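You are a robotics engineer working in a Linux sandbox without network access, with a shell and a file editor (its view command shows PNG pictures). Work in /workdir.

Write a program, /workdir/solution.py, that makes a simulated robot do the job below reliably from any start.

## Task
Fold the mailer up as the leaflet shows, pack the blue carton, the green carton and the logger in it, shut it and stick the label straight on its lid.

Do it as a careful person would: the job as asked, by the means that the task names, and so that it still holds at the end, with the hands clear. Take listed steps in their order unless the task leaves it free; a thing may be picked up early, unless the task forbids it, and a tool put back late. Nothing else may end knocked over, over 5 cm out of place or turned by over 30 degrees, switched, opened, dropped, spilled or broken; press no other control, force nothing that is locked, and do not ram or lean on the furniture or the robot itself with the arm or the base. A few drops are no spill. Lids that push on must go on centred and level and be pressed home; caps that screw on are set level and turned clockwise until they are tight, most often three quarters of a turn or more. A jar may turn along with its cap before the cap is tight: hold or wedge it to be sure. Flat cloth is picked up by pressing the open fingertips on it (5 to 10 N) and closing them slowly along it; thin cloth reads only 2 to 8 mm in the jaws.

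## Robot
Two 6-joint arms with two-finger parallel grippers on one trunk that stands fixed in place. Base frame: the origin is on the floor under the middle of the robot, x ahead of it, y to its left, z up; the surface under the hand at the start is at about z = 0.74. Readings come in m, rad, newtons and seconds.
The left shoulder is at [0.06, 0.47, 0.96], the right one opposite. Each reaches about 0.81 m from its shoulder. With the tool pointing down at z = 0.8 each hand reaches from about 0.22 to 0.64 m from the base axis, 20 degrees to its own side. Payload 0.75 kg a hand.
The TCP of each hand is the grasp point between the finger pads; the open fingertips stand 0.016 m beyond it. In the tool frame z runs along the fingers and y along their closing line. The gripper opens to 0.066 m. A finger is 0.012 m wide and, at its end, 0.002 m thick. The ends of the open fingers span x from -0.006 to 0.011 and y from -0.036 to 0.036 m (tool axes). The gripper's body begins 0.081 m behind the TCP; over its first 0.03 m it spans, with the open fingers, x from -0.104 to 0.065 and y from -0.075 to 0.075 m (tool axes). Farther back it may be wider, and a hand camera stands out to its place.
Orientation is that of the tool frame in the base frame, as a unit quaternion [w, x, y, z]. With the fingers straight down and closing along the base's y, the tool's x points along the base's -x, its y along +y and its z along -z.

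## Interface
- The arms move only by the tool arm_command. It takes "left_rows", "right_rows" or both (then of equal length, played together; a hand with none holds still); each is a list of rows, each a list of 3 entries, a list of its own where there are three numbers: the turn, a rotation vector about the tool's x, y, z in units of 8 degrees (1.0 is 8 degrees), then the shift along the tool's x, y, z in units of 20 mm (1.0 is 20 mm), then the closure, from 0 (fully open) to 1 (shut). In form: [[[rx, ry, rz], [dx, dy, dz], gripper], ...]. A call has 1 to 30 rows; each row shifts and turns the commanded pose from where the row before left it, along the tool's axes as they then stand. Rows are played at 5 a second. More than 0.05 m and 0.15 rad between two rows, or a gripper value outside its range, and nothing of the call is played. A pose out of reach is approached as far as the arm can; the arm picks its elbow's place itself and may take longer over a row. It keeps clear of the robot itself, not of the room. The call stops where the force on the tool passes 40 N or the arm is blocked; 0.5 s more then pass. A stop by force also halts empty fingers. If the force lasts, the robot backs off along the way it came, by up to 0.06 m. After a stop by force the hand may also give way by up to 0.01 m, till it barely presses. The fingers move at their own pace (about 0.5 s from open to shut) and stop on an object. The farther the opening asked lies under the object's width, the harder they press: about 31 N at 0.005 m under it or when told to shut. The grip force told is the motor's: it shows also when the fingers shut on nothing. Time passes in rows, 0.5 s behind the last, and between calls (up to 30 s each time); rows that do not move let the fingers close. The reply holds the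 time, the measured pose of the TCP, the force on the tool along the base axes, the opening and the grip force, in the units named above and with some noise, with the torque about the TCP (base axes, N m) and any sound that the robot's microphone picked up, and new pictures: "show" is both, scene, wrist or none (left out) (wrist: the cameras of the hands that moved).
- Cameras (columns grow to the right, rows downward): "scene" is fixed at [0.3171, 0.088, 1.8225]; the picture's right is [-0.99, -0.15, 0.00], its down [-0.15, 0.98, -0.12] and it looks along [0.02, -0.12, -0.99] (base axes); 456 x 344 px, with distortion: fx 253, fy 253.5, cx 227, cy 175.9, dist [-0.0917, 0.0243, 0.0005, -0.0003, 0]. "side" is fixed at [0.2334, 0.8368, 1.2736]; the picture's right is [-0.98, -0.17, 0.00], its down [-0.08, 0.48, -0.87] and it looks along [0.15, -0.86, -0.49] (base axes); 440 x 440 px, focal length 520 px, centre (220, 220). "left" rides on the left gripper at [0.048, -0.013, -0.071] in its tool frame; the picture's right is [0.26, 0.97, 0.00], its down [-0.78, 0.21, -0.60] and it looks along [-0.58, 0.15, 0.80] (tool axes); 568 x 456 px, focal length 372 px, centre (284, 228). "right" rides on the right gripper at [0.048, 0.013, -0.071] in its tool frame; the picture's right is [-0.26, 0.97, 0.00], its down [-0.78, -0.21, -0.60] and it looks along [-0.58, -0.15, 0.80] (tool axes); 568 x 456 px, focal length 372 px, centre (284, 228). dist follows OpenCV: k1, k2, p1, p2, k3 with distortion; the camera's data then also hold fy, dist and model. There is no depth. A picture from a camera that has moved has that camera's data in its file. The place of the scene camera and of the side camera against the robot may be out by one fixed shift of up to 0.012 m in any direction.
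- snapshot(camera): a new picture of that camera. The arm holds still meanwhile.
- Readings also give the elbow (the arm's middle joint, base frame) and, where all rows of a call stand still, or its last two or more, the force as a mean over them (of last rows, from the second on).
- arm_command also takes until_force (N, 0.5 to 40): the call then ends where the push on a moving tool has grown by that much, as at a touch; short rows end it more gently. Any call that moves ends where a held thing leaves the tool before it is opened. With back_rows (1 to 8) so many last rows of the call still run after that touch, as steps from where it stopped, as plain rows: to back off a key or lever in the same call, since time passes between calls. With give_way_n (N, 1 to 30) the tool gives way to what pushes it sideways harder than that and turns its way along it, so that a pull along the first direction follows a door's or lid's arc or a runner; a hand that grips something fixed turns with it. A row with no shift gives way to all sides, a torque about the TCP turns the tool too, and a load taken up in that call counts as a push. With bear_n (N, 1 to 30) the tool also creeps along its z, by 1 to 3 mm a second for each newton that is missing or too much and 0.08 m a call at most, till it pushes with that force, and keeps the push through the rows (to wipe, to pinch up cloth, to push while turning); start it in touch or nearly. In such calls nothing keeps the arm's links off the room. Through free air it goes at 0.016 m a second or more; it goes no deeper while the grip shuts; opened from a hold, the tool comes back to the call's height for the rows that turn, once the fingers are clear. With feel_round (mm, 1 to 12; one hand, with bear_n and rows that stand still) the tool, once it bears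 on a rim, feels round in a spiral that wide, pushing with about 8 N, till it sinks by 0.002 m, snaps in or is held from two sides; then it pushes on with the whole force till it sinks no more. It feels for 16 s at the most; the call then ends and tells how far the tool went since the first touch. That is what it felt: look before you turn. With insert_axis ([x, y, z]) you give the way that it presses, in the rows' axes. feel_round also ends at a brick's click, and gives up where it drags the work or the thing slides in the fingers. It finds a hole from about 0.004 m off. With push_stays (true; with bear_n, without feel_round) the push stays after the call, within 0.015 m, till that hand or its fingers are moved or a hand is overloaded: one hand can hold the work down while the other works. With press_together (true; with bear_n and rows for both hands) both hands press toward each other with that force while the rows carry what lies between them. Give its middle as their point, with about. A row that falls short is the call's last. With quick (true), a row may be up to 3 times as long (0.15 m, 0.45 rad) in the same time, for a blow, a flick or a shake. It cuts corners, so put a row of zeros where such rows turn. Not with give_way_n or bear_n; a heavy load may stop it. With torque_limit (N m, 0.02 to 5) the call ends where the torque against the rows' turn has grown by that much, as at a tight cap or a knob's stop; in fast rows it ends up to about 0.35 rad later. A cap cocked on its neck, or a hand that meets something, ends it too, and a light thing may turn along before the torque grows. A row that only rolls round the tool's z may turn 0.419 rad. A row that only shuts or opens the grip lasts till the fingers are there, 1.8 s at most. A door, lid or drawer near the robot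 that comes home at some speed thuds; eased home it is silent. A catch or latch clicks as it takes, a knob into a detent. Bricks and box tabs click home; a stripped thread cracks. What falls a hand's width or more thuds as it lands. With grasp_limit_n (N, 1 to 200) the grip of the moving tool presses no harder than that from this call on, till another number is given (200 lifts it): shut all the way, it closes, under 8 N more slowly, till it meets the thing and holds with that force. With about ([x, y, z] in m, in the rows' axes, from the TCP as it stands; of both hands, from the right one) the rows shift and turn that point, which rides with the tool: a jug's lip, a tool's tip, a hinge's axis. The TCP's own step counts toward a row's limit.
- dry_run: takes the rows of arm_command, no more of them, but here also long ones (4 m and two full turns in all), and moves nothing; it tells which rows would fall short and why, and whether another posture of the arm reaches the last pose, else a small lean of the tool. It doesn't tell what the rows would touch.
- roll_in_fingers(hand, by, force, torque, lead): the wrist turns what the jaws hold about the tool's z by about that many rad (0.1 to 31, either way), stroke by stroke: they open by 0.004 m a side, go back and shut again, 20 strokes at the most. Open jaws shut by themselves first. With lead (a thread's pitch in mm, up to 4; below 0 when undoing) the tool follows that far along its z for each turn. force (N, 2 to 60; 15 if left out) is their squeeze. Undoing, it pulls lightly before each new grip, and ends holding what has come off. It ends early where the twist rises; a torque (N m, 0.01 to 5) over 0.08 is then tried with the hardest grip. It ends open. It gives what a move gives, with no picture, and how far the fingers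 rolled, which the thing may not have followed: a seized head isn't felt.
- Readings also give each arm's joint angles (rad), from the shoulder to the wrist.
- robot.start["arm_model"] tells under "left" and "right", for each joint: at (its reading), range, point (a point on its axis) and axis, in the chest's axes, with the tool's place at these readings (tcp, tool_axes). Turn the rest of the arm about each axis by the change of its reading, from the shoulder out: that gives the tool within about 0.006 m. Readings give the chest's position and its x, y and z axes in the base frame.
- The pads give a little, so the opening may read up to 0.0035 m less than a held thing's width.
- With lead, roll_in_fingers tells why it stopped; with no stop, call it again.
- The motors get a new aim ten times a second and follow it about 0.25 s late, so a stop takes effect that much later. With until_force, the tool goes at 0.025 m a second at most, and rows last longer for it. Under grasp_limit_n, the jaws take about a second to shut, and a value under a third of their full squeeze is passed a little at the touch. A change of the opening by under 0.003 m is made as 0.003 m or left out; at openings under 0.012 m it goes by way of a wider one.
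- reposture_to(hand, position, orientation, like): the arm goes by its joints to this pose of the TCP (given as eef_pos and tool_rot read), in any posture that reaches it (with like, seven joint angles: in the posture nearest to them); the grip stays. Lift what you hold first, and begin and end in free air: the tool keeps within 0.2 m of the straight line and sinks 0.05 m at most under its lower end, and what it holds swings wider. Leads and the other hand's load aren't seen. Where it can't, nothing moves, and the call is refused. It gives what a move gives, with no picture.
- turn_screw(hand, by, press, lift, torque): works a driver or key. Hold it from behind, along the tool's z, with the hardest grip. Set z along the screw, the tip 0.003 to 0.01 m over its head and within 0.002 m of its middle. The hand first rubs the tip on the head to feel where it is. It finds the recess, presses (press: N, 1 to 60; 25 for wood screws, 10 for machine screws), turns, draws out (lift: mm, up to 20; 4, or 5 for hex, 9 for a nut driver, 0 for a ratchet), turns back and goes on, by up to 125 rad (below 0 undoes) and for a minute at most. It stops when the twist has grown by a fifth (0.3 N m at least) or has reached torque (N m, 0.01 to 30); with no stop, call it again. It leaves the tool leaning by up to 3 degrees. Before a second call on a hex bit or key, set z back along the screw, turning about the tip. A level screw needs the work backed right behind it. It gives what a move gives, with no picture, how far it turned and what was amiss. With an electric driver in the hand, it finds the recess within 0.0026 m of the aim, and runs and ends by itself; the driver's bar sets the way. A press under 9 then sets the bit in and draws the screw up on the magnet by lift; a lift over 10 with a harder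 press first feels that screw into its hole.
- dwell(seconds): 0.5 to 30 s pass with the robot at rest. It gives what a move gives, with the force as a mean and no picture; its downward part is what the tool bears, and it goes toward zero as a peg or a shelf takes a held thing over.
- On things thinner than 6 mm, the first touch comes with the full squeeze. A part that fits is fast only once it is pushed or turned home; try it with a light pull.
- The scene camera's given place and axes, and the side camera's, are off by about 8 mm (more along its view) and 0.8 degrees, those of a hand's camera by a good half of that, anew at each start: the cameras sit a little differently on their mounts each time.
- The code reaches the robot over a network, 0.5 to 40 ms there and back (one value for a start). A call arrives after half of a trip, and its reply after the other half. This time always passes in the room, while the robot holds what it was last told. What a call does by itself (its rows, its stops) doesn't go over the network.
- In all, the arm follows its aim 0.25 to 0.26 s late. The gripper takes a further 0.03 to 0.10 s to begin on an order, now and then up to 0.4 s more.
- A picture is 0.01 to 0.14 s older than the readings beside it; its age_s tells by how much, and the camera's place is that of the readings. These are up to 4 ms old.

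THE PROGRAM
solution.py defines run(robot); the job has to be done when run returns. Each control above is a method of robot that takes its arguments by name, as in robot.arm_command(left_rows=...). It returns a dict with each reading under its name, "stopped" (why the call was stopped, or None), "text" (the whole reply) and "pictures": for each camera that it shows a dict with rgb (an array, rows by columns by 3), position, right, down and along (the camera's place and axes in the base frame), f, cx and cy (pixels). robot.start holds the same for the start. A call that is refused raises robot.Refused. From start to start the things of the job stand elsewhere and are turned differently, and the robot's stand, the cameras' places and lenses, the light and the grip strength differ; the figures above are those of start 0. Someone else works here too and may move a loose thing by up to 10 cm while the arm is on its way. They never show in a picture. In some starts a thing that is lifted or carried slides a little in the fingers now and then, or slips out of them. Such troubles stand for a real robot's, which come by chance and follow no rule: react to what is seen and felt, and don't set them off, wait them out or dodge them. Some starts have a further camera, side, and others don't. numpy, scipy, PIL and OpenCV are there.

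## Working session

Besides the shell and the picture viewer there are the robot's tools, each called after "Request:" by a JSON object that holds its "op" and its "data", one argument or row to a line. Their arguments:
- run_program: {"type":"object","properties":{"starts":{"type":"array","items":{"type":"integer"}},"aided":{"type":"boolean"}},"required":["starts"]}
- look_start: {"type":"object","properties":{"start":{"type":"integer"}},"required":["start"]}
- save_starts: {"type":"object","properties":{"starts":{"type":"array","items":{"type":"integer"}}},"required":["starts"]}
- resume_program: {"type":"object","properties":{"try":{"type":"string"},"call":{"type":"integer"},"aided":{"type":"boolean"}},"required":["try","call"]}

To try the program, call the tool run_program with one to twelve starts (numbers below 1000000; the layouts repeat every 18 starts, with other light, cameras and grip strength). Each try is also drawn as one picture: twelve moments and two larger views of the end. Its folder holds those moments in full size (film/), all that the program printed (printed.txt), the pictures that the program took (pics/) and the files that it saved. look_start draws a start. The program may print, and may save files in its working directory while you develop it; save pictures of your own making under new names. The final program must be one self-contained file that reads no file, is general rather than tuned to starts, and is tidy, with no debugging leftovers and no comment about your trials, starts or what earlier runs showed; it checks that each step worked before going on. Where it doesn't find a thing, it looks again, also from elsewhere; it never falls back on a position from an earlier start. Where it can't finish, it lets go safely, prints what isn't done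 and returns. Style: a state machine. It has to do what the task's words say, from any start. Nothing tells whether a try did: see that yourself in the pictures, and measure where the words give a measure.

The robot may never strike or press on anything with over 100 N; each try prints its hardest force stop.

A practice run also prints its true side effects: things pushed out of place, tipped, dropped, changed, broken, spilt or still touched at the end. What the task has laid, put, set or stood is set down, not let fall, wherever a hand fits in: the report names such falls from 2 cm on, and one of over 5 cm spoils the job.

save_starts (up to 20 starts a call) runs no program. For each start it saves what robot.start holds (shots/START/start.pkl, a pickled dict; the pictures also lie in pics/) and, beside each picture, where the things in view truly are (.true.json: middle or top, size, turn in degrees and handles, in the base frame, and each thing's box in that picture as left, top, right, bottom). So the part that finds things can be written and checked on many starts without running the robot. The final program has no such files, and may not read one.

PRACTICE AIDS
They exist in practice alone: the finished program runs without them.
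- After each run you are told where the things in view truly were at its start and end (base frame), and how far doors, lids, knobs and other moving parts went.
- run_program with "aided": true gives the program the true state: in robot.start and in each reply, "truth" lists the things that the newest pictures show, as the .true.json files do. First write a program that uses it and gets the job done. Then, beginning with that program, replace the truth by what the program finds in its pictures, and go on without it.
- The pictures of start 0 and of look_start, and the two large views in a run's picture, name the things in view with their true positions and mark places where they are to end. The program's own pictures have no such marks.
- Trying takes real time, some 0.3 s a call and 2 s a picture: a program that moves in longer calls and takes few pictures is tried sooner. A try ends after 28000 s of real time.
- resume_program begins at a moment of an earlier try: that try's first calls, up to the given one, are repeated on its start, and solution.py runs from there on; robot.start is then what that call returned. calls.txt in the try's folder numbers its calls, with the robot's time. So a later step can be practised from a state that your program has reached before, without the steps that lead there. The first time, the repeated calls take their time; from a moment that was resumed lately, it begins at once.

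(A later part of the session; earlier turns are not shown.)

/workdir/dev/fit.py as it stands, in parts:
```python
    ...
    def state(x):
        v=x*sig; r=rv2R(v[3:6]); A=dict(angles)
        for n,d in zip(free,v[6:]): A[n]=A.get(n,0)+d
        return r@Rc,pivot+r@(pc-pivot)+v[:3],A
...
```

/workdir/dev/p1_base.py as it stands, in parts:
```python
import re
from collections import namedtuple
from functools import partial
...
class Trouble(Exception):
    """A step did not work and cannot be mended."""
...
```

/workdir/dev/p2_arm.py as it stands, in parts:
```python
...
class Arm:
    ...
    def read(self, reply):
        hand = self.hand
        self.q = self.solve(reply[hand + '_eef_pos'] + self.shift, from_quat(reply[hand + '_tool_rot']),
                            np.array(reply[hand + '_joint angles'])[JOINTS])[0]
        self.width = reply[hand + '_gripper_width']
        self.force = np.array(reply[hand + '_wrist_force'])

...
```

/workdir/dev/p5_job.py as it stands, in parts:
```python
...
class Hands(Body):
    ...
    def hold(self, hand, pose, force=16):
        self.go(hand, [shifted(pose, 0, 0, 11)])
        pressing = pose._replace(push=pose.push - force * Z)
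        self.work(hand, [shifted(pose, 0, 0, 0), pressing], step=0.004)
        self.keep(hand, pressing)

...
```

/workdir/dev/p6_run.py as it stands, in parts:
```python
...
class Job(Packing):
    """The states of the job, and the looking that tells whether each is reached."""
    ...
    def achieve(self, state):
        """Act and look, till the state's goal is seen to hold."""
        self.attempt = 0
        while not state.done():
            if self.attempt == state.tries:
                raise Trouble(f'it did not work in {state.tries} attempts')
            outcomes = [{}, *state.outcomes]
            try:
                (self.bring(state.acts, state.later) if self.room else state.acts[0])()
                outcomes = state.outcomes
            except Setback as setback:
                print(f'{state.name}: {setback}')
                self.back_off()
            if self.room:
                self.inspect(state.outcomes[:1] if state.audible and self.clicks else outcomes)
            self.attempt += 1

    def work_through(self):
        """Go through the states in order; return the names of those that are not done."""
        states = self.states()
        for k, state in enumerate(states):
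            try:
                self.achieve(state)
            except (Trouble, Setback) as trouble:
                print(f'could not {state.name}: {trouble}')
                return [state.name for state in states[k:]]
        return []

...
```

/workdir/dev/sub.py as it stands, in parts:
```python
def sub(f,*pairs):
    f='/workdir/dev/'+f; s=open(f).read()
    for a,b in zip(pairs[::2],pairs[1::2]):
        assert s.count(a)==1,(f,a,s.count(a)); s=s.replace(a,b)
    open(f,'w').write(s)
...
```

```bash
cd /workdir; cat dev/p3_see.py
```

```text
# ---------------------------------------------------------------- seeing

def camera_pose(picture):
    return np.column_stack([picture['right'], picture['down'], picture['along']]), np.array(picture['position'], float)


def project(picture, pose, points):
    """Pixels of points, for a camera whose axes and place are given in the points' frame."""
    local = (points - pose[1]) @ pose[0]
    depth = np.maximum(local[..., 2], 0.01)
    x, y = local[..., 0] / depth, local[..., 1] / depth
    if 'dist' in picture:
        k1, k2, p1, p2, k3 = picture['dist']
        r = np.minimum(x * x + y * y, 2.0)
        x, y = x * k + 2 * p1 * x * y + p2 * (r + 2 * x * x), y * k + p1 * (r + 2 * y * y) + 2 * p2 * x * y
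    return np.stack([picture['f'] * x + picture['cx'], picture.get('fy', picture['f']) * y + picture['cy']], -1) - 0.5


def paint(picture, outlines):
    """A mask of the picture's size that is 1 inside any of the outlines, which are in pixels."""
    mask = np.zeros(picture['red'].shape, np.uint8)
    for outline in outlines:
        cv2.fillPoly(mask, [np.round(np.clip(outline, -4000, 4000) * 8).astype(np.int32)], 1, shift=3)
    return mask


def prepare(picture):
    """Add the smoothed colours, the masks of the card, the table top and all else that is bright, and the cut edges."""
    smooth = cv2.GaussianBlur(picture['rgb'].astype(np.float32), (0, 0), 0.8)
    r, g, b = cv2.split(smooth)
    greenish = (g - r) / (g + r + 8)
    card = (greenish > 0.14) & (b > 0.5 * g) & (b < 1.15 * g)
    table = (g > 70) & (g > 0.93 * r) & (greenish < 0.14) & (b < 0.85 * g)
    bare = (g > 0.55 * np.percentile(g, 90)) & (greenish < 0.12)
    ridge = cv2.morphologyEx(-greenish, cv2.MORPH_TOPHAT, np.ones((7, 7)))
    return dict(picture, smooth=smooth, red=r, card=card.astype(np.float32), table=table.astype(np.float32),
                bare=bare.astype(np.float32), ridge=ridge, near_ridge=np.clip(cv2.dilate(ridge, np.ones((3, 3))) / 0.1 - 0.9, -0.4, 0.6))


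def seen_from(place, pose):
    """A camera's pose in the frame of a thing that lies on the table at place = (x, y, yaw)."""
    R = rot(Z, place[2])
    return R.T @ pose[0], R.T @ (pose[1] - [place[0], place[1], TABLE])


def nudged(pose, shift, degrees):
    return from_rotvec(np.radians(degrees)) @ pose[0], pose[1] + shift


Edges = namedtuple('Edges', 'panels flat pixels normals cut')


def hidden(points, eye, angles):
    """Which points lie behind a panel."""
    R, t = map(np.array, zip(*panel_poses(angles).values()))
    a, b = (eye - t[:, None]) @ R, (points - t[:, None]) @ R
    share = (a[..., 2] - CARD / 2) / (a[..., 2] - b[..., 2] + 1e-9)
    crossed = owner(a + np.clip(share, 0, 1)[..., None] * (b - a)) == np.arange(len(R))[:, None]
    return (crossed & (share > 0) & (np.abs(b[..., 2] - CARD / 2) > 0.001) & (share < 1)).any(0)


def edges_in_view(picture, pose, angles):
    """The mailer's mask in a picture, and the points on its silhouette and on the cut edges that show inside it."""
    steps = np.array([0 * EDGE_OUTWARD, EDGE_OUTWARD, np.cross(Z, EDGE_OUTWARD), 0 * EDGE_OUTWARD + Z])
    points = folded(angles, points=EDGE_POINTS + 1e-4 * steps)
    pixels = project(picture, pose, points)
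    (outward, along, upward), pixels = (pixels[1:] - pixels[0]) * CARD / 1e-4, pixels[0]
    mask = paint(picture, np.split(pixels, np.flatnonzero(np.diff(EDGE_PANELS)) + 1))
    normals = along[:, ::-1] * [-1, 1] / (np.linalg.norm(along, axis=1, keepdims=True) + 1e-12)
    normals *= np.sign((normals * outward).sum(1, keepdims=True))
    thickness = (normals * upward).sum(1)
    shown = (pixels > 4).all(1) & (pixels < np.array(mask.shape[::-1]) - 5).all(1) & ((points[0] - pose[1]) @ pose[0][:, 2] > 0.03)
    outer = sample(mask, pixels[:, None] + normals[:, None] * np.array([[3], [5], [9]])).max(1) == 0
    cut = EDGE_CUT & ~outer & (np.abs(thickness) > 0.9) & (((points[1] - points[0]) * (pose[1] - points[0])).sum(1) > 0)
    keep = shown & (outer | cut & ~hidden(points[0], pose[1], angles))
    face = 0.5 * (np.sign(thickness) * outer)[:, None]
    return mask, Edges(*(part[keep] for part in (EDGE_PANELS, EDGE_POINTS + CARD * face * Z, pixels + face * upward, normals, cut)))


def find_edges(picture, edges, reach):
    """Distance along each normal to the step from card to background, or to the cut edge, and whether there is one."""
    if not len(edges.cut):
        return np.zeros(0), np.zeros(0, bool)
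    offsets = np.arange(-reach - 8, reach + 8.1, 0.5)
    lines = edges.pixels[:, None] + edges.normals[:, None] * offsets[:, None]
    red, card, ridge, ground = (sample(image, lines) for image in (
        picture['red'], picture['card'], picture['ridge'], picture['table'] + picture['bare']))
    k = np.arange(16, len(offsets) - 16)
    rise = (red[:, k + 2] - red[:, k - 2]) / (red[:, k + 2] + red[:, k - 2] + 200)
    inside = np.maximum.reduce([card[:, k - 6], card[:, k - 11], card[:, k - 16]]) > 0.5
    beyond = np.maximum(card[:, k + 8], card[:, k + 14]) > 0.5
    cut = edges.cut[:, None]
    response = np.where(cut, (ridge[:, k - 2] + ridge[:, k] + ridge[:, k + 2]) / 3, rise)
    valid = inside & np.where(cut, beyond & (response > 0.06), (ground[:, k + 6] > 0.5) & (rise > 0.03))
    score = response * valid * (1 - 0.5 * (offsets[k] / (reach + 1)) ** 2)
    i, j = np.arange(len(lines)), np.clip(score.argmax(1), 1, len(k) - 2)
    a, b, c = response[i, j - 1], response[i, j], response[i, j + 1]
    return offsets[k][j] + 0.5 * np.clip(0.5 * (a - c) / np.minimum(a - 2 * b + c, -1e-6), -1, 1), score[i, j] > 0


def matched_edges(picture, pose, angles, reach):
    """The edge points that are found within reach, with the pixels where they are found."""
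    edges = edges_in_view(picture, pose, angles)[1]
    shift, good = find_edges(picture, edges, reach)
    return Edges(*(part[good] for part in edges._replace(pixels=edges.pixels + edges.normals * shift[:, None])))


def edge_errors(picture, pose, angles, edges):
    return ((project(picture, pose, folded(angles, edges.panels, edges.flat)) - edges.pixels) * edges.normals).sum(1)


def robust_step(misfit, x, reach):
    """One step toward the least misfit, which is in pixels; x is in units of its own expected spread."""
    r = misfit(x)
    J = np.stack([(misfit(x + 1e-3 * e) - r) / 1e-3 for e in np.eye(len(x))], 1)
    step = np.zeros(len(x))
    for scale in (reach, reach / 2, reach / 3, reach / 4):
        weight = 1 / (1 + ((r + J @ step) / max(scale, 1.5)) ** 2) ** 2 / max(2.0, reach / 2) ** 2
        step = -np.linalg.solve(J.T @ (J * weight[:, None]) + np.eye(len(x)), J.T @ (weight * r) + x)
    return x + step


def fit_edges(pictures, model, size, reaches):
    """Fit the mailer to the pictures; model(x) gives the cameras' poses in the mailer's frame and the crease angles."""
    x = np.zeros(size)
    for reach in reaches:
        poses, angles = model(x)
        matches = [matched_edges(picture, pose, angles, reach) for picture, pose in zip(pictures, poses)]
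        panels, flat = np.concatenate([edges.panels for edges in matches]), np.vstack([edges.flat for edges in matches])
        ends = np.cumsum([len(edges.cut) for edges in matches])[:-1]

        def misfit(x):
            poses, angles = model(x)
            return np.concatenate([((project(picture, pose, points) - edges.pixels) * edges.normals).sum(1) for picture, pose, edges, points
                                   in zip(pictures, poses, matches, np.split(folded(angles, panels, flat), ends))])

        x = robust_step(misfit, x, reach)
    return x


def match_shape(picture, evidence, height, parts, yaws, step=0.004):
    """Where a shape, painted from outlines with weights, fits best on the evidence at a height, and its mean evidence there."""
    xs, ys = np.arange(-0.1, 0.9, step), np.arange(-0.75, 0.75, step)
    pixels = project(picture, picture['pose'], np.stack(np.meshgrid(xs, ys, [TABLE + height], indexing='ij'), -1)[:, :, 0])
    view = sample(evidence.astype(np.float32), pixels, 0)
    half = int(max(np.linalg.norm(outline, axis=1).max() for outline, _ in parts) / step) + 2
    best = (-np.inf, None)
    for yaw in yaws:
        shape = np.zeros((2 * half + 1,) * 2, np.float32)
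        for outline, weight in parts:
            cv2.fillPoly(shape, [np.round(((outline @ rot(Z, yaw).T)[:, 1::-1] / step + half) * 8).astype(np.int32)], weight, shift=3)
        score = cv2.matchTemplate(view, shape, cv2.TM_CCORR) / np.abs(shape).sum()
        i, j = np.unravel_index(score.argmax(), score.shape)
        if score[i, j] > best[0]:
            best = (score[i, j], np.array([xs[i + half], ys[j + half], yaw]))
    return best[::-1]


def find_flat_blank(picture):
    """Place of the flat blank in a picture from above, and how well it fits there, from -1 to 1."""
    outlines = [panel[3] for panel in BLANK.values()]
    margins = [outline + 0.02 * np.array([*cos_sin(angle), 0]) for outline in outlines for angle in range(0, 360, 45)]
    return match_shape(picture, picture['card'] - picture['table'], CARD,
                       [(outline, -1) for outline in margins] + [(outline, 1) for outline in outlines], range(-60, 61, 3))


def align_camera(picture, place):
    """The flat blank's edge points, as found in the picture of an uncalibrated camera."""
    pose = seen_from(place, picture['pose'])
    edges = edges_in_view(picture, pose, {})[1]
    if len(edges.cut) < 20:
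        return edges
    turns = np.stack(np.meshgrid(*[np.arange(-6, 6.1, 1.0)] * 2, np.arange(-6, 6.1, 2.0)), -1).reshape(-1, 3) @ pose[0].T
    pixels = np.array([project(picture, nudged(pose, 0, turn), edges.flat) for turn in turns])
    evidence = picture['card'] - picture['table']
    score = sum(sample(evidence, pixels - d * edges.normals, 0) - sample(evidence, pixels + d * edges.normals, 0) for d in (4, 9))
    pose = nudged(pose, 0, turns[score.sum(1).argmax()])
    x = fit_edges([picture], lambda x: ([nudged(pose, x[:3] * 0.015, x[3:] * 3)], {}), 6, (20, 14, 9, 5, 3))
    pose = nudged(pose, x[:3] * 0.015, x[3:] * 3)
    edges = matched_edges(picture, pose, {}, 3)
    good = (np.abs(edge_errors(picture, pose, {}, edges)) < 1.5) & ~edges.cut
    return Edges(*(part[good] for part in edges))


def fingertip_outline():
    points, directions = [], []
    for s in (-1, 1):
        a, b, c, d = np.array([mm(7.5, 34, 18.5), mm(-2.9, 34, 18.5), mm(-13.5, 36.9, -11.5), mm(13.2, 49.6, -11.5)]) * [1, s, 1]
        for start, end, count in ((d, a + mm(0, s * 1.2, 0), 14), (a, b, 8), (b, c, 14)):
            points.append(start + (end - start) * np.linspace(0.12, 0.88, count)[:, None])
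            directions.append(np.tile((end - start) * s, (count, 1)))
    return np.vstack(points), np.vstack(directions)


def find_fingertips(arm, pictures):
    """The open fingers stay dark in all pictures: their outline tells how the camera sits on the hand."""
    picture = pictures[0]
    bright = np.max([p['smooth'][..., 1] for p in pictures], 0)
    R, p = arm.mount
    points, directions = fingertip_outline()

    def outline(shift):
        pixels = project(picture, (R, p + shift), points)
        along = project(picture, (R, p + shift), points + 1e-3 * directions) - pixels
        return pixels, along[:, ::-1] * [-1, 1] / np.linalg.norm(along, axis=1, keepdims=True)

    shifts = np.stack(np.meshgrid(*[np.arange(-0.0165, 0.017, 0.0015)] * 3), -1).reshape(-1, 3)
    pixels, normals = project(picture, (R, p), points - shifts[:, None]), outline(0)[1]
    level = np.log(bright + 30)
    shift = shifts[np.clip(sample(level, pixels + 4 * normals) - sample(level, pixels - 4 * normals), -0.4, 0.4).mean(1).argmax()]
    for reach in (10, 6, 3):
        pixels, normals = outline(shift)
        offsets = np.arange(-reach, reach + 0.1, 0.25)
        lines = pixels[:, None] + normals[:, None] * offsets[:, None]
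        rise = sample(bright, lines + normals[:, None]) - sample(bright, lines - normals[:, None])
        targets, normals = pixels + normals * offsets[rise.argmax(1)][:, None], normals * (rise.max(1, keepdims=True) > 10)
        shift = least_squares(lambda s: ((outline(s)[0] - targets) * normals).sum(1), shift, loss='soft_l1', x_scale=0.001).x
    return shift


def calibrate(body, pictures, place):
    """Calibrate the arms and the cameras on pictures of the flat blank, and return its place."""
    matches = [(picture, align_camera(picture, place)) for picture in pictures]
    matches = [match for match in matches if len(match[1].cut) > 55]
    if any(sum(match[0]['name'] == hand for match in matches) < 4 for hand in HANDS):
        raise Setback('the blank was not seen well enough')
    mounts = {hand: nudged(arm.mount, find_fingertips(arm, [p for p in pictures if p['name'] == hand]), np.zeros(3))
              for hand, arm in body.arms.items()}

    middle = {hand: mm(450, SIDE[hand] * 300, 900) for hand in HANDS}     # where the readings are truest
    postures = {hand: arm.posture(middle[hand], DOWN)[0] for hand, arm in body.arms.items()}

    def unpack(x):
        arms = {}
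        for (hand, arm), part in zip(body.arms.items(), x[3:33].reshape(2, 15)):
            offset = np.radians([0.8, 0.4, 0.4, 2.2, 1.8, 2.5]) * part[:6]
            shift = mm(2, 2.7, 1.2) * part[6:9] + middle[hand] - arm.chain(postures[hand] + offset)[0]
            arms[hand] = (offset, shift, nudged(mounts[hand], 0.0007 * part[9:12], 0.4 * part[12:]))
        return arms

    def cameras(x):
        arms, poses = unpack(x), []
        for (picture, _), part in zip(matches, x[33:].reshape(-1, 6)):
            if picture['name'] in HANDS:
                offset, shift, mount = arms[picture['name']]
                p, R = body.arms[picture['name']].chain(picture['q'] + offset + PLAY * part)[:2]
                poses.append((R @ mount[0], p + shift + R @ mount[1]))
            else:
                poses.append(nudged(picture['pose'], 0.008 * part[:3], 0.8 * part[3:]))
        return place + x[:3] * [0.02, 0.02, 3], poses

    def misfit(x):
        where, poses = cameras(x)
        return np.concatenate([x] + [((project(picture, seen_from(where, pose), edges.flat) - edges.pixels) * edges.normals).sum(1)
                                     for (picture, edges), pose in zip(matches, poses)])

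    x = least_squares(misfit, np.zeros(33 + 6 * len(matches)), max_nfev=7).x
    where, poses = cameras(x)
    for hand, calibration in unpack(x).items():
        body.arms[hand].adjust(*calibration)
    body.fixed.update({match[0]['name']: pose for match, pose in zip(matches, poses) if match[0]['name'] not in HANDS})
    return where


def fit_mailer(pictures, place, angles, creases, reaches):
    """Refine the mailer's place, the angles of these creases and the cameras' poses."""
    count = 3 + len(creases)

    def unpack(x):
        return place + x[:3] * [0.01, 0.01, 4], {**angles, **{name: angles[name] + 5 * d for name, d in zip(creases, x[3:])}}

    def model(x):
        where, bent = unpack(x)
        return [seen_from(where, nudged(picture['pose'], part[:3] * 0.001, part[3:] * (0.2 if picture['name'] in HANDS else 0.03)))
                for picture, part in zip(pictures, x[count:].reshape(-1, 6))], bent

    x = fit_edges(pictures, model, count + 6 * len(pictures), reaches)
    return *unpack(x), model(x)[0]


def likeness(pictures, poses, angles):
    """How well the mailer, folded so, explains the pictures: card inside its outline, and cut edges where it has them."""
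    score = 0
    for picture, pose in zip(pictures, poses):
        mask, edges = edges_in_view(picture, pose, angles)
        score += cv2.sumElems((picture['card'] - picture['bare']) * mask)[0]
        if edges.cut.any():
            score += 15 * sample(picture['near_ridge'], edges.pixels[None, edges.cut]).sum()
    return score


def mismatch(pictures, poses, angles):
    """The share of the mailer's outline that the pictures contradict."""
    wrong = right = 0
    for picture, pose in zip(pictures, poses):
        edges = edges_in_view(picture, pose, angles)[1]
        if not edges.cut.all():
            scale = 0.005 * picture['f'] / np.linalg.norm(pose[1]) + 1
            inner, outer = (sample(picture['card'] - picture['bare'], (edges.pixels + d * edges.normals)[None, ~edges.cut], 0)
                            for d in (-scale, scale))
            wrong += ((inner < -0.5) & (outer < -0.5) | (outer > 0.5)).sum()
            right += ((inner > 0.5) & (outer < -0.5)).sum()
    return (wrong + 3) / (wrong + right + 3)


def search_mailer(pictures, place, angles):
    """The place within 0.16 m where most of the mailer falls on card in the pictures."""
    points = folded(angles, EDGE_PANELS[::6], (EDGE_POINTS - 0.005 * EDGE_OUTWARD)[::6])
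    shifts = np.stack(np.meshgrid(*[np.arange(-0.16, 0.161, 0.01)] * 2, [0]), -1).reshape(-1, 3)
    places = shifts + place + np.arange(-48, 49, 6)[:, None, None] * Z
    scores = [sum(sample(picture['card'] - 2 * picture['bare'],
                         project(picture, picture['pose'], (origin(place) + shifts)[:, None] + points @ rot(Z, yaw).T), 0).sum(1)
                  for picture in pictures) for yaw in places[:, 0, 2]]
    return places.reshape(-1, 3)[np.argmax(scores)]


def loose_creases(angles):
    """The creases that are free to give a little, and whose angles the pictures show."""
    held = {'lid', 'tuck', 'left wing', 'right wing'} if angles['lid'] > 80 else set()
    for hand in HANDS:
        parts = ('top', 'inner', 'outer', 'front ear', 'back ear')
        held |= {f'{hand} {part}' for part in parts[:5 if rolled(angles, hand) else 2 if angles[hand + ' outer'] > 20 else 1]}
    return [name for name in angles if name not in held]


def find_mailer(pictures, place, angles, outcomes):
    """The mailer's place and crease angles, and the mismatch that remains.

    outcomes lists the changes that the last act may have made to the angles, the intended one first.
    """
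    def refine(place, start):
        start = {**angles, **start}
        place, start, poses = fit_mailer(pictures, place, start, [name for name in loose_creases(start) if name in outcomes[0]], (20, 12, 6))
        tried = [start] + [{**rest, **outcome} for rest in (angles, start) for outcome in outcomes[1:]]
        best = max(tried, key=lambda bent: likeness(pictures, poses, bent) + 150 * (bent is start))
        place, best, poses = fit_mailer(pictures, place, best, loose_creases(best), (9, 5, 3, 3))
        return place, best, mismatch(pictures, poses, best), likeness(pictures, poses, best)

    fits = [refine(place, outcomes[0])]
    if fits[0][2] > 0.06:
        fits += [refine(start, guess) for guess in ([outcomes[0], {}] if outcomes[0] else [{}])
                 for start in (place, search_mailer(pictures, place, {**angles, **guess}))]
    return max(fits, key=lambda fit: fit[3])[:3]


def colour_of(picture, name):
    """How much each pixel looks like a thing: over 0.5 is its own colour."""
    r, g, b = cv2.split(picture['smooth'])
    if name == 'label':
        level = np.median(r[picture['table'] > 0]) if picture['table'].any() else 150
        return cv2.morphologyEx(np.minimum(r / level, 1.5) * (r > 0.97 * g) / 2, cv2.MORPH_CLOSE, np.ones((5, 5)))
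    own = {'blue carton': b > 1.12 * np.maximum(g, 1.5 * r) + 6, 'green carton': g > 1.8 * np.maximum(r, b) + 10,
           'logger': r > 1.55 * np.maximum(g, 2 * b) + 15}[name]
    return cv2.GaussianBlur(own.astype(np.float32), (0, 0), 0.8)


def corners(size, centre=(0, 0, 0)):
    """The corners of a box, from millimetres; the first four go round its top."""
    return mm(*centre) + mm(*size) / 2 * [(a, b, c) for c in (1, -1) for a, b in ((1, 1), (1, -1), (-1, -1), (-1, 1))]


def fit_box(pictures, name, size, thing, shifts, turns, reaches=(24, 14, 8, 5, 3)):
    """Fit a box's outline to a thing's colour, and tell the share of the outline that is found.

    shifts (mm) and turns (degrees) say how far it may lie from the given pose, along and about its own axes.
    """
    def points_of(x, points):
        p, R = model(x)
        return points @ R.T + p

    def model(x):
        return Thing(thing.p + thing.R @ (x[:3] * mm(*shifts)), thing.R @ from_rotvec(np.radians(x[3:] * turns)))

    x, box, colours = np.zeros(6), corners(size), [colour_of(picture, name) for picture in pictures]
    for reach in reaches:
        matches, count = [], 0
        for picture, colour in zip(pictures, colours):
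            hull = box[cv2.convexHull(project(picture, picture['pose'], points_of(x, box)).astype(np.float32), returnPoints=False)[:, 0]]
            points = np.vstack([np.linspace(a, b, 2 + int(np.linalg.norm(b - a) / 0.003))[1:-1] for a, b in zip(hull, np.roll(hull, -1, 0))])
            along = np.vstack([np.tile(b - a, (int(np.linalg.norm(b - a) / 0.003), 1)) for a, b in zip(hull, np.roll(hull, -1, 0))])
            pixels, ahead = project(picture, picture['pose'], points_of(x, np.array([points, points + 1e-3 * along])))
            normals = (ahead - pixels)[:, ::-1] * [1, -1] / (np.linalg.norm(ahead - pixels, axis=1, keepdims=True) + 1e-12)
            offsets = np.arange(-reach - 2, reach + 2.1, 0.5)
            profile = sample(colour, pixels[:, None] + normals[:, None] * offsets[:, None], 0)
            drop = (profile[:, 2:-6] - profile[:, 6:-2]) * (profile[:, :-8] > 0.53) * (1 - 0.4 * (offsets[4:-4] / reach) ** 2)
            targets = pixels + normals * offsets[4:-4][drop.argmax(1), None]
            good = (drop.max(1) > 0.2) & (targets > 3).all(1) & (targets < np.array(colour.shape[::-1]) - 4).all(1)
            matches.append((picture, points[good], targets[good], normals[good]))
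            count += len(points)

        def misfit(x):
            return np.concatenate([((project(picture, picture['pose'], points_of(x, points)) - targets) * normals).sum(1)
                                   for picture, points, targets, normals in matches])

        x = robust_step(misfit, robust_step(misfit, x, reach), reach)
    return model(x), (np.abs(misfit(x)) < 1.5).sum() / count


def find_item(picture, name):
    """An item's pose, length, width and height as it lies, or None; only a near view tells that it lies on its side."""
    length, width, height = ITEMS[name]
    doubt, fits = 0.1 if picture['pose'][1][2] < TABLE + 0.24 else 1, []
    for size in ((length, width, height), (length, height, width)):
        place, score = match_shape(picture, colour_of(picture, name), (BOARD[2] + 0.8 * size[2]) / 1000,
                                   [(corners((length + 6, size[1] + 6, 0))[:4], 1)], range(0, 180, 6), 0.003)
        if score > 0.04:
            guess = Thing(origin(place) + mm(0, 0, BOARD[2] + size[2] / 2), rot(Z, place[2]))
            item, share = fit_box([picture], name, np.subtract(size, 0.4), guess, (15, 15, 3), (0, 0, 10))
            if share > 0.4:
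                fits.append((share - doubt * (size[2] != height), (item, size)))
    return max(fits, key=lambda fit: fit[0], default=(0, None))[1]


def find_label(picture):
    """The pose of the label on its feeder, with x away from its free end, which faces the robot, or None."""
    brightness = colour_of(picture, 'label') - 0.6 * (picture['smooth'][..., 1] < 0.5 * np.percentile(picture['smooth'][..., 1], 80))
    place, score = match_shape(picture, brightness, FEEDER[2] / 1000,
                               [(corners(FEEDER, FEEDER_AT)[:4], -0.5), (corners(LABEL)[:4], 1)], range(-84, 85, 6))
    label, share = fit_box([picture], 'label', LABEL, Thing(origin(place) + mm(0, 0, FEEDER[2]), rot(Z, place[2])),
                           (10, 10, 1), (0, 0, 8), (12, 8, 5, 3))
    return (label, LABEL) if score > 0.2 and share > 0.6 else None


def shows_inside(pictures, place, name):
    """Whether an item's colour shows through the mailer's open top."""
    rim = corners((105, 176, 0), (0, 0, 57))[:4]
    return sum((colour_of(picture, name) * paint(picture, [project(picture, seen_from(place, picture['pose']), rim)])).sum()
               for picture in pictures) > 150


def table_cells(height=0.0):
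    xs, ys = FIRST_CELL[0] + CELL * np.arange(140), FIRST_CELL[1] + CELL * np.arange(240)
    return np.stack(np.meshgrid(xs, ys, [TABLE + height], indexing='ij'), -1)[:, :, 0]


def find_taken(pictures, middle):
    """The cells of the table that no picture shows as bare top or as card, and those of the board round the middle item."""
    cells = table_cells()
    free = cells[..., 0] < 0.255
    for picture in pictures:
        bare = cv2.morphologyEx(picture['card'] + picture['table'], cv2.MORPH_CLOSE, np.ones((3, 3)))
        seen = sample(bare, project(picture, picture['pose'], cells), 0) > 0.5
        free |= cv2.morphologyEx(seen.astype(np.uint8), cv2.MORPH_OPEN, cv2.getStructuringElement(cv2.MORPH_ELLIPSE, (15, 15))) > 0
    board = (np.abs((cells - middle.p) @ middle.R)[..., :2] < mm(*BOARD[:2]) / 2).all(-1)
    return board | (cv2.morphologyEx((~free).astype(np.uint8), cv2.MORPH_OPEN, np.ones((5, 5))) > 0)
```

```bash
cd /workdir; cat dev/p4_plan.py; cat dev/devjob2.py
```

```text
# ---------------------------------------------------------------- planning

def reach_to(hand, at, tilt, opening=0.0, finger=0, push=(0, 0, 0)):
    """A hand's pose in a thing's frame, from millimetres, degrees and newtons.

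    at is the place of one fingertip (finger 1 or -1) or of the middle between them (0). tilt is the lean to
    the hand's own side, the lean toward the robot, the spin about the fingers and, if any, a further swing
    toward the robot. v counts toward the hand's own side, so the same numbers serve both hands.
    """
    mirror = np.diag([1.0, SIDE[hand], 1.0])
    outward, back, spin, swing = (*tilt, 0)[:4]
    R = mirror @ rot(Y, -swing) @ rot(X, -outward) @ rot(Y, -back) @ DOWN @ rot(Z, spin) @ mirror
    tip = mm(2.3, SIDE[hand] * finger * (opening / 2 + 1), TIP * 1000)
    return Pose(mirror @ mm(*at) - R @ tip, R, opening / 1000, mirror @ push)


def placed(pose, place):
    """A pose in the frame of a thing at that place, given in the base frame."""
    R = rot(Z, place[2])
    return Pose(origin(place) + R @ pose.p, R @ pose.R, pose.opening, R @ pose.push)


def shifted(pose, *shift):
    return Pose(pose.p + mm(*shift), pose.R, pose.opening)


def turned(pose, point, turn):
    return Pose(point + turn @ (pose.p - point), turn @ pose.R, pose.opening, turn @ pose.push)


def yaw_turns(places):
    return Rotation.from_rotvec(np.radians(places[:, 2:]) * Z).as_matrix()


def spread(points, places):
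    """Points in a thing's frame, given in the base frame for each of many places."""
    return points @ yaw_turns(places).transpose(0, 2, 1) + (places * [1, 1, 0] + TABLE * Z)[:, None]


def hand_points(opening):
    """Points on the fingers, the gripper's body and its two cameras, in the tool frame."""
    def grid(xs, ys, zs):
        return np.stack(np.meshgrid(xs, ys, zs), -1).reshape(-1, 3)

    half = opening * 500
    fingers = [grid(xs, (-half - thick, half + thick), z)
               for xs, thick, z in (((-3, 8), 2, 16), ((-14, 13), 16, -14), ((-26, 20), 32, -50))]
    return np.vstack(fingers + [grid((-35, 20), np.linspace(-75, 75, 7), (-81, -108, -135)),
                                grid((-108, -70), (-25, 25), (-84, -135)), grid(65, (-28, 28), (-71, -111)),
                                grid((-35, 35), (-35, 35), (-180, -230))]) / 1000


class Room:
    """What stands round the mailer: how far a point is from it, and where on the table a step fits in."""

    def __init__(self, arms, taken, label):
        cells = table_cells()
        local = np.abs((cells - label.p) @ label.R - mm(*FEEDER_AT))[..., :2]
        feeder = (local < mm(*FEEDER[:2]) / 2).all(-1) | (np.abs((cells - label.p) @ label.R)[..., :2] < mm(*LABEL[:2]) / 2 + 0.006).all(-1)
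        self.arms = arms
        self.layers = [(TABLE + height, CELL * cv2.distanceTransform((~mask).astype(np.uint8), cv2.DIST_L2, 5))
                       for height, mask in ((0.042, taken), (0.08, feeder), (0.13, taken & (cells[..., 0] > 0.62)))]

    def gap(self, points, cells=True):
        shape = np.array(self.layers[0][1].shape)
        i, j = np.moveaxis(np.clip(np.round((points[..., :2] - FIRST_CELL) / CELL).astype(int), 0, shape - 1), -1, 0)
        stand = np.maximum(points[..., 0] - 0.19, points[..., 2] - 0.84)
        return np.min([stand] + [np.maximum(distance[i, j], points[..., 2] - top) for top, distance in self.layers if cells], 0)

    def crowding(self, points, places):
        """For each place, how near points in the mailer's frame come to other things: 0 is at ease, 1 is at a limit."""
        return (0.018 - self.gap(spread(points, places)).min(1, initial=1)) / 0.014

    def cost(self, poses, places):
        """For each place of the mailer, how badly the hands' poses fit there."""
        places = np.atleast_2d(places)
        points = np.vstack([hand_points(pose.opening) @ pose.R.T + pose.p for _, pose in poses])
        points = points[points[:, 2] < 0.15]
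        points = points[np.unique(np.round(points / 0.008), axis=0, return_index=True)[1]]
        costs = [np.full(len(places), -0.4), self.crowding(points, places) + 0.1]
        for hand, arm in self.arms.items():
            own = [pose for name, pose in poses if name == hand]
            if own:
                p, R = np.array([pose.p for pose in own]), np.array([pose.R for pose in own])
                costs.append(arm.strain(spread(p, places), yaw_turns(places)[:, None] @ R).max(1))
        return np.max(costs, 0)

    def choose(self, rehearsals, place, angles, later=()):
        """Which of the rehearsed acts to do, and where: in this place if one fits, else in the nearest that fits well.

        A place where the later poses fit too is preferred.
        """
        def costs(places):
            own = np.maximum([self.cost(poses, places) for poses in rehearsals], self.crowding(card, places))
            return own + 0.4 * np.clip(self.cost(later, places) + 0.2, 0, 1.6) if later else own

        card = folded(angles)[::3]
        here = costs(place[None])[:, 0] + 10 * (place[0] < 0.31)
        if here.min() < 0.6:
            return here.argmin(), place
        places = np.stack(np.meshgrid(np.arange(0.32, 0.47, 0.01), np.arange(-0.1, 0.17, 0.01), np.arange(-40, 41, 10)), -1).reshape(-1, 3)
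        passing = np.max([self.crowding(card, place + (places - place) * t) for t in (0.2, 0.4, 0.6, 0.8)], 0)
        there = np.hstack([costs(part) for part in np.array_split(places, 16)])
        there += 3 * np.maximum(0, passing - max(0.7, self.crowding(card, place[None])[0]))
        if here.min() < there.min() + 0.25:
            return here.argmin(), place
        way = np.linalg.norm((places - place) / [0.1, 0.1, 60], axis=1)
        k, i = np.unravel_index(np.argmin(4 * there + 0.4 * way + np.abs(places[:, 2]) / 60), there.shape)
        return k, places[i]


import pickle, time, traceback, base64, zlib
np.set_printoptions(linewidth=200,suppress=True,precision=1)
class Spy:
    def __init__(s,robot): s.rb=robot; s.start=robot.start; s.Refused=robot.Refused; s.n=0; s.shots=0; s.truth={}; s.fresh=set(); s.note(robot.start)
    def note(s,r):
        for t in r.get('truth') or []: s.truth[t['name']]=t; s.fresh.add(t['name'])
        for l in r.get('text','').split('\n'):
            if ': [' not in l and not l.startswith(('time_s','left_gr','right_gr','left_hand','taken')) and l.strip() and 'picture' not in l and 'stops so far' not in l and 'held thing left' not in l: print('   >',s.n,l[:160])
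        return r
    def __getattr__(s,k):
        f=getattr(s.rb,k)
        def g(**kw):
            s.n+=1; s.shots+=k=='snapshot'; return s.note(f(**kw))
        return g
NAMES={'front':'front wall','back':'back wall','lid':'lid','tuck':'tuck flap'}
for _h in HANDS: NAMES.update({_h+' '+a:_h+' '+b for a,b in (('back ear','back ear'),('front ear','front ear'),('wing','lid wing'),('outer','outer wall'),('top','wall top'),('inner','inner wall'))})
def short(n): return n.replace('right ','R').replace('left ','L').replace('front ear','fe').replace('back ear','be').replace('outer','o').replace('top','t').replace('inner','i').replace('wing','w')
GAUGE=np.zeros(3)
def true_place(spy): m=spy.truth['mailer']; return np.array([*m['centre'][:2],wrap(m['yaw']+90.,180)])+GAUGE
def true_angles(spy): return {k:spy.truth['mailer '+v]['now'] for k,v in NAMES.items() if 'mailer '+v in spy.truth}
def true_thing(spy,name):
    t=spy.truth[name]; return Thing(np.array(t['centre'])+GAUGE,rot(Z,wrap(t['yaw']+90.,180) if name=='label' else t['yaw']))
CKPT=None; UNTIL=None; TRACE=False; SKIP=(); PEEK=(); TAIL=3
def _pack(v):
    if isinstance(v,(Thing,Pose)): return ('!'+type(v).__name__,tuple(v))
    if isinstance(v,dict): return {k:_pack(x) for k,x in v.items()}
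    return v
def _unpack(v):
    if isinstance(v,tuple) and len(v)==2 and isinstance(v[0],str) and v[0][0]=='!': return globals()[v[0][1:]](*v[1])
    if isinstance(v,dict): return {k:_unpack(x) for k,x in v.items()}
    return v
def yaw_of(R): return np.degrees(np.arctan2(R[1,0],R[0,0]))
class Dev(Job):
    """logs and checkpoints; the truth is only printed"""
    log=[]; state=None; shown={}; seen=[]
    def look(s,name):
        p=super().look(name); p['shot']=s.robot.shots; s.seen=s.seen[-2:]+[p]; return p
    def record(s,kind,pictures,**more):
        keep=('name','pose','q','f','fy','cx','cy','dist','shot','position','right','down','along')
        s.log.append(dict(kind=kind,n=s.robot.n,state=s.state,attempt=s.attempt,pictures=[{k:p[k] for k in keep if k in p} for p in pictures],
            truth=dict(s.robot.truth),fresh=set(s.robot.fresh),place=s.place,angles=dict(s.angles),hands={h:(*a.pose(),a.width) for h,a in s.arms.items()},gauge=GAUGE.copy(),**_pack(more))); s.robot.fresh=set()
    def calibrate_on_blank(s):
        super().calibrate_on_blank(); s.record('survey',s.pictures[:-len(s.fixed)])
        if s.robot.truth: GAUGE[:2]=(s.place-true_place(s.robot))[:2]; print('  gauge',GAUGE*1000,s.place-true_place(s.robot))
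    def inspect(s,outcomes=({},)):
        before=(s.place,dict(s.angles)); n=s.robot.shots
        try: super().inspect(outcomes)
        finally: s.record('inspect',s.pictures,before=before,outcomes=outcomes)
        a=true_angles(s.robot); ch=[k for k,v in s.angles.items() if abs(v-s.shown.get(k,0))>2.5 or abs(a.get(k,0)-s.shown.get(k+'!',0))>5]
        s.shown={**s.shown,**{k:s.angles[k] for k in ch},**{k+'!':a.get(k,0) for k in ch}}
        print(f'  [{s.robot.n}]',' '.join(f'{short(k)}={s.angles[k]:.0f}'+(f'({a[k]:.0f})' if k in a else '') for k in ch),'|',s.place*[1000,1000,1],
              (s.place-true_place(s.robot))*[1000,1000,1] if a else '','AGAIN'*(s.robot.shots>n+3))
    def confirm(s,hands):
        ok=super().confirm(hands); s.record('confirm',s.seen[-2:],ok=ok)
        if not ok: print('  DOUBT')
        return ok
    def end_walls(s,hand):
        r=super().end_walls(hand); s.record('walls',s.seen[-2:]); a=true_angles(s.robot); print('  walls',r,[a.get(k) for k in ('front','back','left back ear','left front ear','right back ear','right front ear')]); return r
    def spot(s,name,picture):
        ok=super().spot(name,picture); s.record('spot',[picture],name=name,ok=ok)
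        if not ok: print('  NOT SEEN',name)
        elif name in s.robot.truth:
            t=relative(s.things[name],true_thing(s.robot,name)); print('  spot',name,t.p*1000,'%.1f'%wrap(yaw_of(t.R),360 if name=='label' else 180),'SIDE'*(s.sizes[name]!=ITEMS.get(name,LABEL)))
        return ok
    def sight_held(s,hand,name,held,camera,*a):
        try: new=super().sight_held(hand,name,held,camera,*a)
        finally: s.record('held',s.seen[-1:],name=name,held=held)
        d=relative(new,held); print('  held',name,d.p*1000,np.degrees(to_rotvec(d.R)),end='')
        print(' err',(absolute(new,Thing(*s.arms[hand].pose())).p-true_thing(s.robot,name).p)@rot(Z,s.place[2])*1000) if s.robot.truth else print()
        return new
    def packed(s,name):
        ok=super().packed(name)
        if ok and s.robot.truth:
            for n in ITEMS:
                t=relative(true_thing(s.robot,n),Thing(origin(s.place),rot(Z,s.place[2])))
                if abs(t.p[1])<0.09 and (n==name or name=='logger'): print('  in',n,t.p*1000,'%.0f'%wrap(yaw_of(t.R),180),'tilt',s.robot.truth[n]['tilt'])
        return ok
    def labelled(s):
        ok=super().labelled()
        if ok:
            print('  label seen at',s.label_at,end=' ')
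            if s.robot.truth: t=relative(true_thing(s.robot,'label'),Thing(origin(s.place),rot(Z,s.place[2]))); print('true',t.p*1000,'%.0f'%wrap(yaw_of(t.R),180),s.robot.truth['label']['foot_top_z'],end='')
            print()
        return ok
    def bring(s,acts,later=None):
        act=super().bring(acts,later)
        if len(acts)>1: print('  by',HANDS[acts.index(act)])
        return act
    def slide(s,goal): print('  slide',goal*[1000,1000,1]); super().slide(goal)
    def drag(s,goal): print('  drag',goal*[1000,1000,1]); super().drag(goal)
    def move(s,ways,**k):
        ok=super().move(ways,**k)
        if TRACE and s.place is not None and (k.get('touching') or not ok):
            for h in ways:
                a=s.arms[h]; e=1000*(a.pose()[0]-a.last[0])@rot(Z,s.place[2])*[1,SIDE[h],1]; print('     ',s.robot.n,h[0],'tip',s.fingertip(h),'err',e,'F',a.force,'w %.1f'%(a.width*1000))
        return ok
    def work(s,hand,way,**k):
        super().work(hand,way,**k)
        if s.rehearsed is None and s.state and s.state.startswith(PEEK):
            for c in ('scene',*HANDS): s.look(c)
            a=true_angles(s.robot); m=s.robot.truth['mailer']
            print('     ',s.robot.n,hand[0],' '.join(f'{short(k)}={a[k]:.0f}' for k in a if abs(a[k])>3),'|',(true_place(s.robot)-s.place)*[1000,1000,1],m['tilt'],
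                  *[f'{h[0]}{s.fingertip(h)}{1000*(s.arms[h].pose()[0]-s.arms[h].aimed()[0])@rot(Z,s.place[2])*[1,SIDE[h],1]} w{s.arms[h].width*1000:.0f}' for h in HANDS])
    def save(s):
        d={k:v for k,v in s.__dict__.items() if k not in ('robot','reply','room','arms','log','pictures','seen')}
        pickle.dump(dict(gauge=GAUGE,n=s.robot.n,truth=s.robot.truth,d=_pack(d),arms={h:{k:tuple(v) if k=='last' else v for k,v in a.__dict__.items()} for h,a in s.arms.items()},room=s.room.layers),open(f'ck_{s.robot.n}.pkl','wb'))
    def load(s):
        c=min((pickle.loads(zlib.decompress(base64.b64decode(k))) for k in CKPT),key=lambda c:sum(np.abs(c['arms'][h]['q']-s.arms[h].q).sum() for h in HANDS)); s.robot.n=c['n']; GAUGE[:]=c['gauge']; s.robot.truth=c['truth'] if s.robot.truth else {}; s.__dict__.update(_unpack(c['d']))
        for h,v in c['arms'].items(): a=Arm.__new__(Arm); a.__dict__.update(v); s.arms[h]=a
        s.room=Room.__new__(Room); s.room.arms=s.arms; s.room.layers=c['room']
        if not s.things: s.things={n:true_thing(s.robot,n) for n in (*ITEMS,'label')}
        s.pictures=[s.look(n) for n in (*HANDS,'scene')]
    def states(s):
        states=super().states(); names=[x.name for x in states]
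        return [x for x in states[names.index(s.state) if s.state else 0:names.index(UNTIL) if UNTIL else None] if x.name not in SKIP]
    def achieve(s,state):
        s.state=state.name
        if s.room: s.save()
        print(s.robot.n,state.name); super().achieve(state)
def run(robot):
    import contextlib
    with open('out.txt','w',buffering=1) as f, contextlib.redirect_stdout(f): run2(robot)
    print(''.join(open('out.txt').readlines()[-TAIL:]))
def run2(robot):
    job=Dev(Spy(robot)); t0=time.time(); undone='?'
    try:
        if CKPT: job.load()
        undone=job.work_through()
        if UNTIL and not undone: job.state=UNTIL; job.save()
        else: job.finish()
    except Exception: print(traceback.format_exc()[-700:])
    pickle.dump(job.log,open('log.pkl','wb')); print('undone',undone[:1],'calls',job.robot.n,'real %.0f s'%(time.time()-t0))
```

```bash
cd /workdir/dev; cp p5_job.py p5_v7.py; for f in p1_base.py p2_arm.py p3_see.py p4_plan.py p5_job.py p6_run.py; do echo $f $(awk 'length>120' $f | wc -l) $(awk 'length>130' $f | wc -l); done; which black ruff flake8 pyflakes pycodestyle autopep8 yapf; python3 -c "import pyflakes" ; cat sub.py; cat mock3.py | head -80
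```

```text
p1_base.py 1 0
p2_arm.py 6 2
p3_see.py 32 13
p4_plan.py 3 2
p5_job.py 25 11
p6_run.py 27 14
def sub(f,*pairs):
    f='/workdir/dev/'+f; s=open(f).read()
    for a,b in zip(pairs[::2],pairs[1::2]):
        assert s.count(a)==1,(f,a,s.count(a)); s=s.replace(a,b)
    open(f,'w').write(s)
def between(f,a,b,new):
    f='/workdir/dev/'+f; s=open(f).read(); i=s.index(a); j=s.index(b,i) if b else len(s); open(f,'w').write(s[:i]+new+s[j:])
"""kinematic dry run of the whole job over the saved starts"""
import runpy,pickle,sys,copy,numpy as np,io,contextlib,os,json,glob,time
os.chdir('/tmp'); G=runpy.run_path('/workdir/solution.py'); g=G['run'].__globals__; globals().update({k:v for k,v in g.items() if not k.startswith('__')})
class Refused(Exception): pass
class Mock:
    Refused=Refused
    def __init__(s,n):
        s.start=pickle.load(open(f'/workdir/shots/{n}/start.pkl','rb')); s.calls=0; s.rows=0; s.worst={}
        s.start['truth']=[t for f in glob.glob(f'/workdir/shots/{n}/pics/*.true.json') for t in json.load(open(f))['things']]
    def bind(s,b):
        s.b=b; s.arms=copy.deepcopy(b.arms); s.cmd={h:a.chain(a.command)[:2] for h,a in s.arms.items()}; s.w={h:a.width for h,a in s.arms.items()}
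    def reply(s):
        r=dict(stopped=None,text='',pictures=s.start['pictures'])
        for h,a in s.arms.items():
            p,R=a.chain(a.q)[:2]; x,y,z,w=Rotation.from_matrix(R).as_quat()
            r.update({h+'_eef_pos':p,h+'_tool_rot':[w,x,y,z],h+'_joint angles':np.insert(a.q,2,0),h+'_gripper_width':s.w[h],h+'_wrist_force':np.zeros(3),h+'_moment':np.zeros(3),h+'_gripper_force':0})
        return r
    def arm_command(s,**k):
        s.calls+=1; n=len(k.get('left_rows') or k.get('right_rows'))
        for i in range(n):
            for h,a in s.arms.items():
                if not k.get(h+'_rows'): continue
                r,d,c=k[h+'_rows'][i]; r=np.radians(8)*np.array(r); d=0.02*np.array(d)
                if np.linalg.norm(d)>0.05 or np.linalg.norm(r)>0.15: raise Refused(f'row {i} {h} {np.linalg.norm(d)} {np.linalg.norm(r)}')
                p,R=s.cmd[h]; s.cmd[h]=(p+R@d,R@from_rotvec(r)); q,miss=a.solve(*s.cmd[h],a.q); a.q=q-a.softness(q)[0]; s.w[h]=0.066*(1-c)
                if miss>0.001: s.worst[s.b.state,h,'miss']=round(miss,3)
                if abs(q[4])<0.22 or abs(q[3])>2.9 or abs(q[5])>2.95 or q[4]>2.15: s.worst[s.b.state,h]=np.round(q,2)
            P={h:hand_points(s.w[h])@a.chain(a.q)[1].T+a.chain(a.q)[0] for h,a in s.arms.items()}
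            d=np.linalg.norm(P['left'][:,None]-P['right'],axis=2).min()
            if d<0.02: s.worst[s.b.state,'hands']=min(round(d,3),s.worst.get((s.b.state,'hands'),1))
            if s.b.room:
                for h in P:
                    d=s.b.room.gap(P[h],not s.b.state.startswith(('pack','stick'))).min()
                    if d<0.006: s.worst[s.b.state,h,'room']=min(round(d,3),s.worst.get((s.b.state,h,'room'),1))
        s.rows+=n; return s.reply()
    def dwell(s,**k): s.calls+=1; return s.reply()
    def snapshot(s,**k): s.calls+=1; return s.reply()
AFTER={'pry the H side flap':{'H top':8,'H inner':8},'pry the front wall':{'front':20},'raise the front wall':{'front':77},'pry the tuck flap':{'tuck':13},'raise the back wall':{'back':77},
 'fold the H back ear in':{'H back ear':80},'fold the H front ear in':{'H front ear':80},'raise the H side wall':{'H outer':40,'H top':15,'H inner':15},
 'roll the H inner wall in':{'H outer':90,'H top':82,'H inner':97,'front':88,'back':88,'H back ear':90,'H front ear':90},'fold the H wing in':{'H wing':82},'bend the tuck flap':{'tuck':53,'lid':-11},'shut the lid':{'lid':91,'tuck':88,'left wing':89,'right wing':89}}
AFTER={k.replace('H',h):{a.replace('H',h):b for a,b in v.items()} for k,v in AFTER.items() for h in HANDS}
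class M(Job):
    state='survey'
    def look(s,name): return {}
    def confirm(s,hands): return True
    def inspect(s,outcomes=({},)):
        distance,tilt=0.36,(11,5,65)
        targets = {hand: reach_to(hand, (20, 70 if s.angles[hand + ' outer'] < 60 else 25, 20), (0, 0, 0)) for hand in HANDS}
        s.fly({hand: s.aim_camera(hand, placed(targets[hand], s.place).p, distance, tilt) for hand in HANDS})
    def end_walls(s,hand): s.fly({hand: s.aim_camera(hand, origin(s.place) + mm(0, 0, 20), 0.36, (11, 5, 65))}); return UPRIGHT
    def gauge(s,hand,low,high,t): return (low+high)/2
    def spot(s,name,picture): s.things.setdefault(name,true_thing(s.robot,name)); return True
    def sight_held(s,hand,name,held,*a): return held
    def slide(s,goal): print(' s:'+s.state.replace('the ','')[:14],np.round(goal*[100,100,1]).astype(int),end=''); Job.slide(s,goal)
    def drag(s,goal): print(' d:'+s.state.replace('the ','')[:16],np.round(goal*[100,100,1]).astype(int),end=''); Job.drag(s,goal)
    def nudge(s,name,by): print(' nudge',name,round(by,3),end=''); Job.nudge(s,name,by)
for n in map(int,sys.argv[1:]):
    m=Mock(n); j=M(Spy(m)); m.bind(j); T=j.robot.truth; j.place=true_place(j.robot); print('start',n,j.place*[1000,1000,1],end=''); t0=time.time(); j.label_at=np.array(LABEL_AT)
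    if any(k not in T for k in (*ITEMS,'label')): print('  truth incomplete'); continue
    cells=table_cells(); taken=cells[...,0]>0.68; th=true_thing(j.robot,'green carton')
    taken|=(np.abs(((cells-th.p)@th.R)[...,:2])<(0.065,0.115)).all(-1)
    j.fly({h:aside(h) for h in HANDS})
    for name in (*ITEMS,'label'): j.search(name,'right' if name=='label' else 'left')
    j.room=Room(j.arms,taken,j.things['label']); j.grip=j.label_grip(); print(' grip',j.grip,end=''); j.inspect()
    for st in j.states()[1:]:
        j.state=st.name
        try:
            act=j.bring(st.acts,st.later); c=j.room.cost(j.rehearse(act),j.place)[0]
            if c>0.7: print(' COST',st.name,round(c,2),end='')
            act(); j.angles.update(AFTER.get(st.name,{})); j.inspect()
        except (Setback,Refused) as e: print(' !!',st.name,e,end=''); j.holder=None; j.rehearsed=None; j.angles.update(AFTER.get(st.name,{}))
    j.finish()
    print('\n  ',m.calls,'calls',m.rows,'rows','%.0f s'%(time.time()-t0)); [print('   near limit',k,v) for k,v in m.worst.items()]which: no black in (/usr/local/sbin:/usr/local/bin:/usr/sbin:/usr/bin:/sbin:/bin)
which: no ruff in (/usr/local/sbin:/usr/local/bin:/usr/sbin:/usr/bin:/sbin:/bin)
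which: no flake8 in (/usr/local/sbin:/usr/local/bin:/usr/sbin:/usr/bin:/sbin:/bin)
which: no pyflakes in (/usr/local/sbin:/usr/local/bin:/usr/sbin:/usr/bin:/sbin:/bin)
which: no pycodestyle in (/usr/local/sbin:/usr/local/bin:/usr/sbin:/usr/bin:/sbin:/bin)
which: no autopep8 in (/usr/local/sbin:/usr/local/bin:/usr/sbin:/usr/bin:/sbin:/bin)
which: no yapf in (/usr/local/sbin:/usr/local/bin:/usr/sbin:/usr/bin:/sbin:/bin)
Traceback (most recent call last):
  File "<string>", line 1, in <module>
    import pyflakes
ModuleNotFoundError: No module named 'pyflakes'
```

```bash
cd /workdir/dev; python3 - <<'E'
exec(open('sub.py').read())
sub('p1_base.py','import re\n','''"""Fold a mailer from its flat blank, pack two cartons and a logger, shut it and stick a label on its lid.

The job is a chain of states (see Job.states). For each, the robot moves the mailer to where the act is within
reach, acts, measures the result in new pictures, and repeats the act till the state's goal is seen to hold.
"""
import re
''')
sub('p6_run.py','''                raise Trouble(f'it did not work in {state.tries} attempts')
''','''                raise Trouble(f'it did not work in {state.tries} attempts')
            if self.attempt:
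                print(f'{state.name}: attempt {self.attempt + 1}')
''','''            except (Trouble, Setback) as trouble:
                print(f'could not''','''            except Exception as trouble:
                print(f'could not''')
E
cat > ../final.sh <<'E'
#!/bin/sh
cd /workdir/dev; cat p1_base.py p2_arm.py p3_see.py p4_plan.py p5_job.py p6_run.py p7_main.py > ../solution.py; cd ..; python3 -m py_compile solution.py; wc -l solution.py
E
chmod +x ../final.sh; ../final.sh
```

```text
1955 solution.py
```

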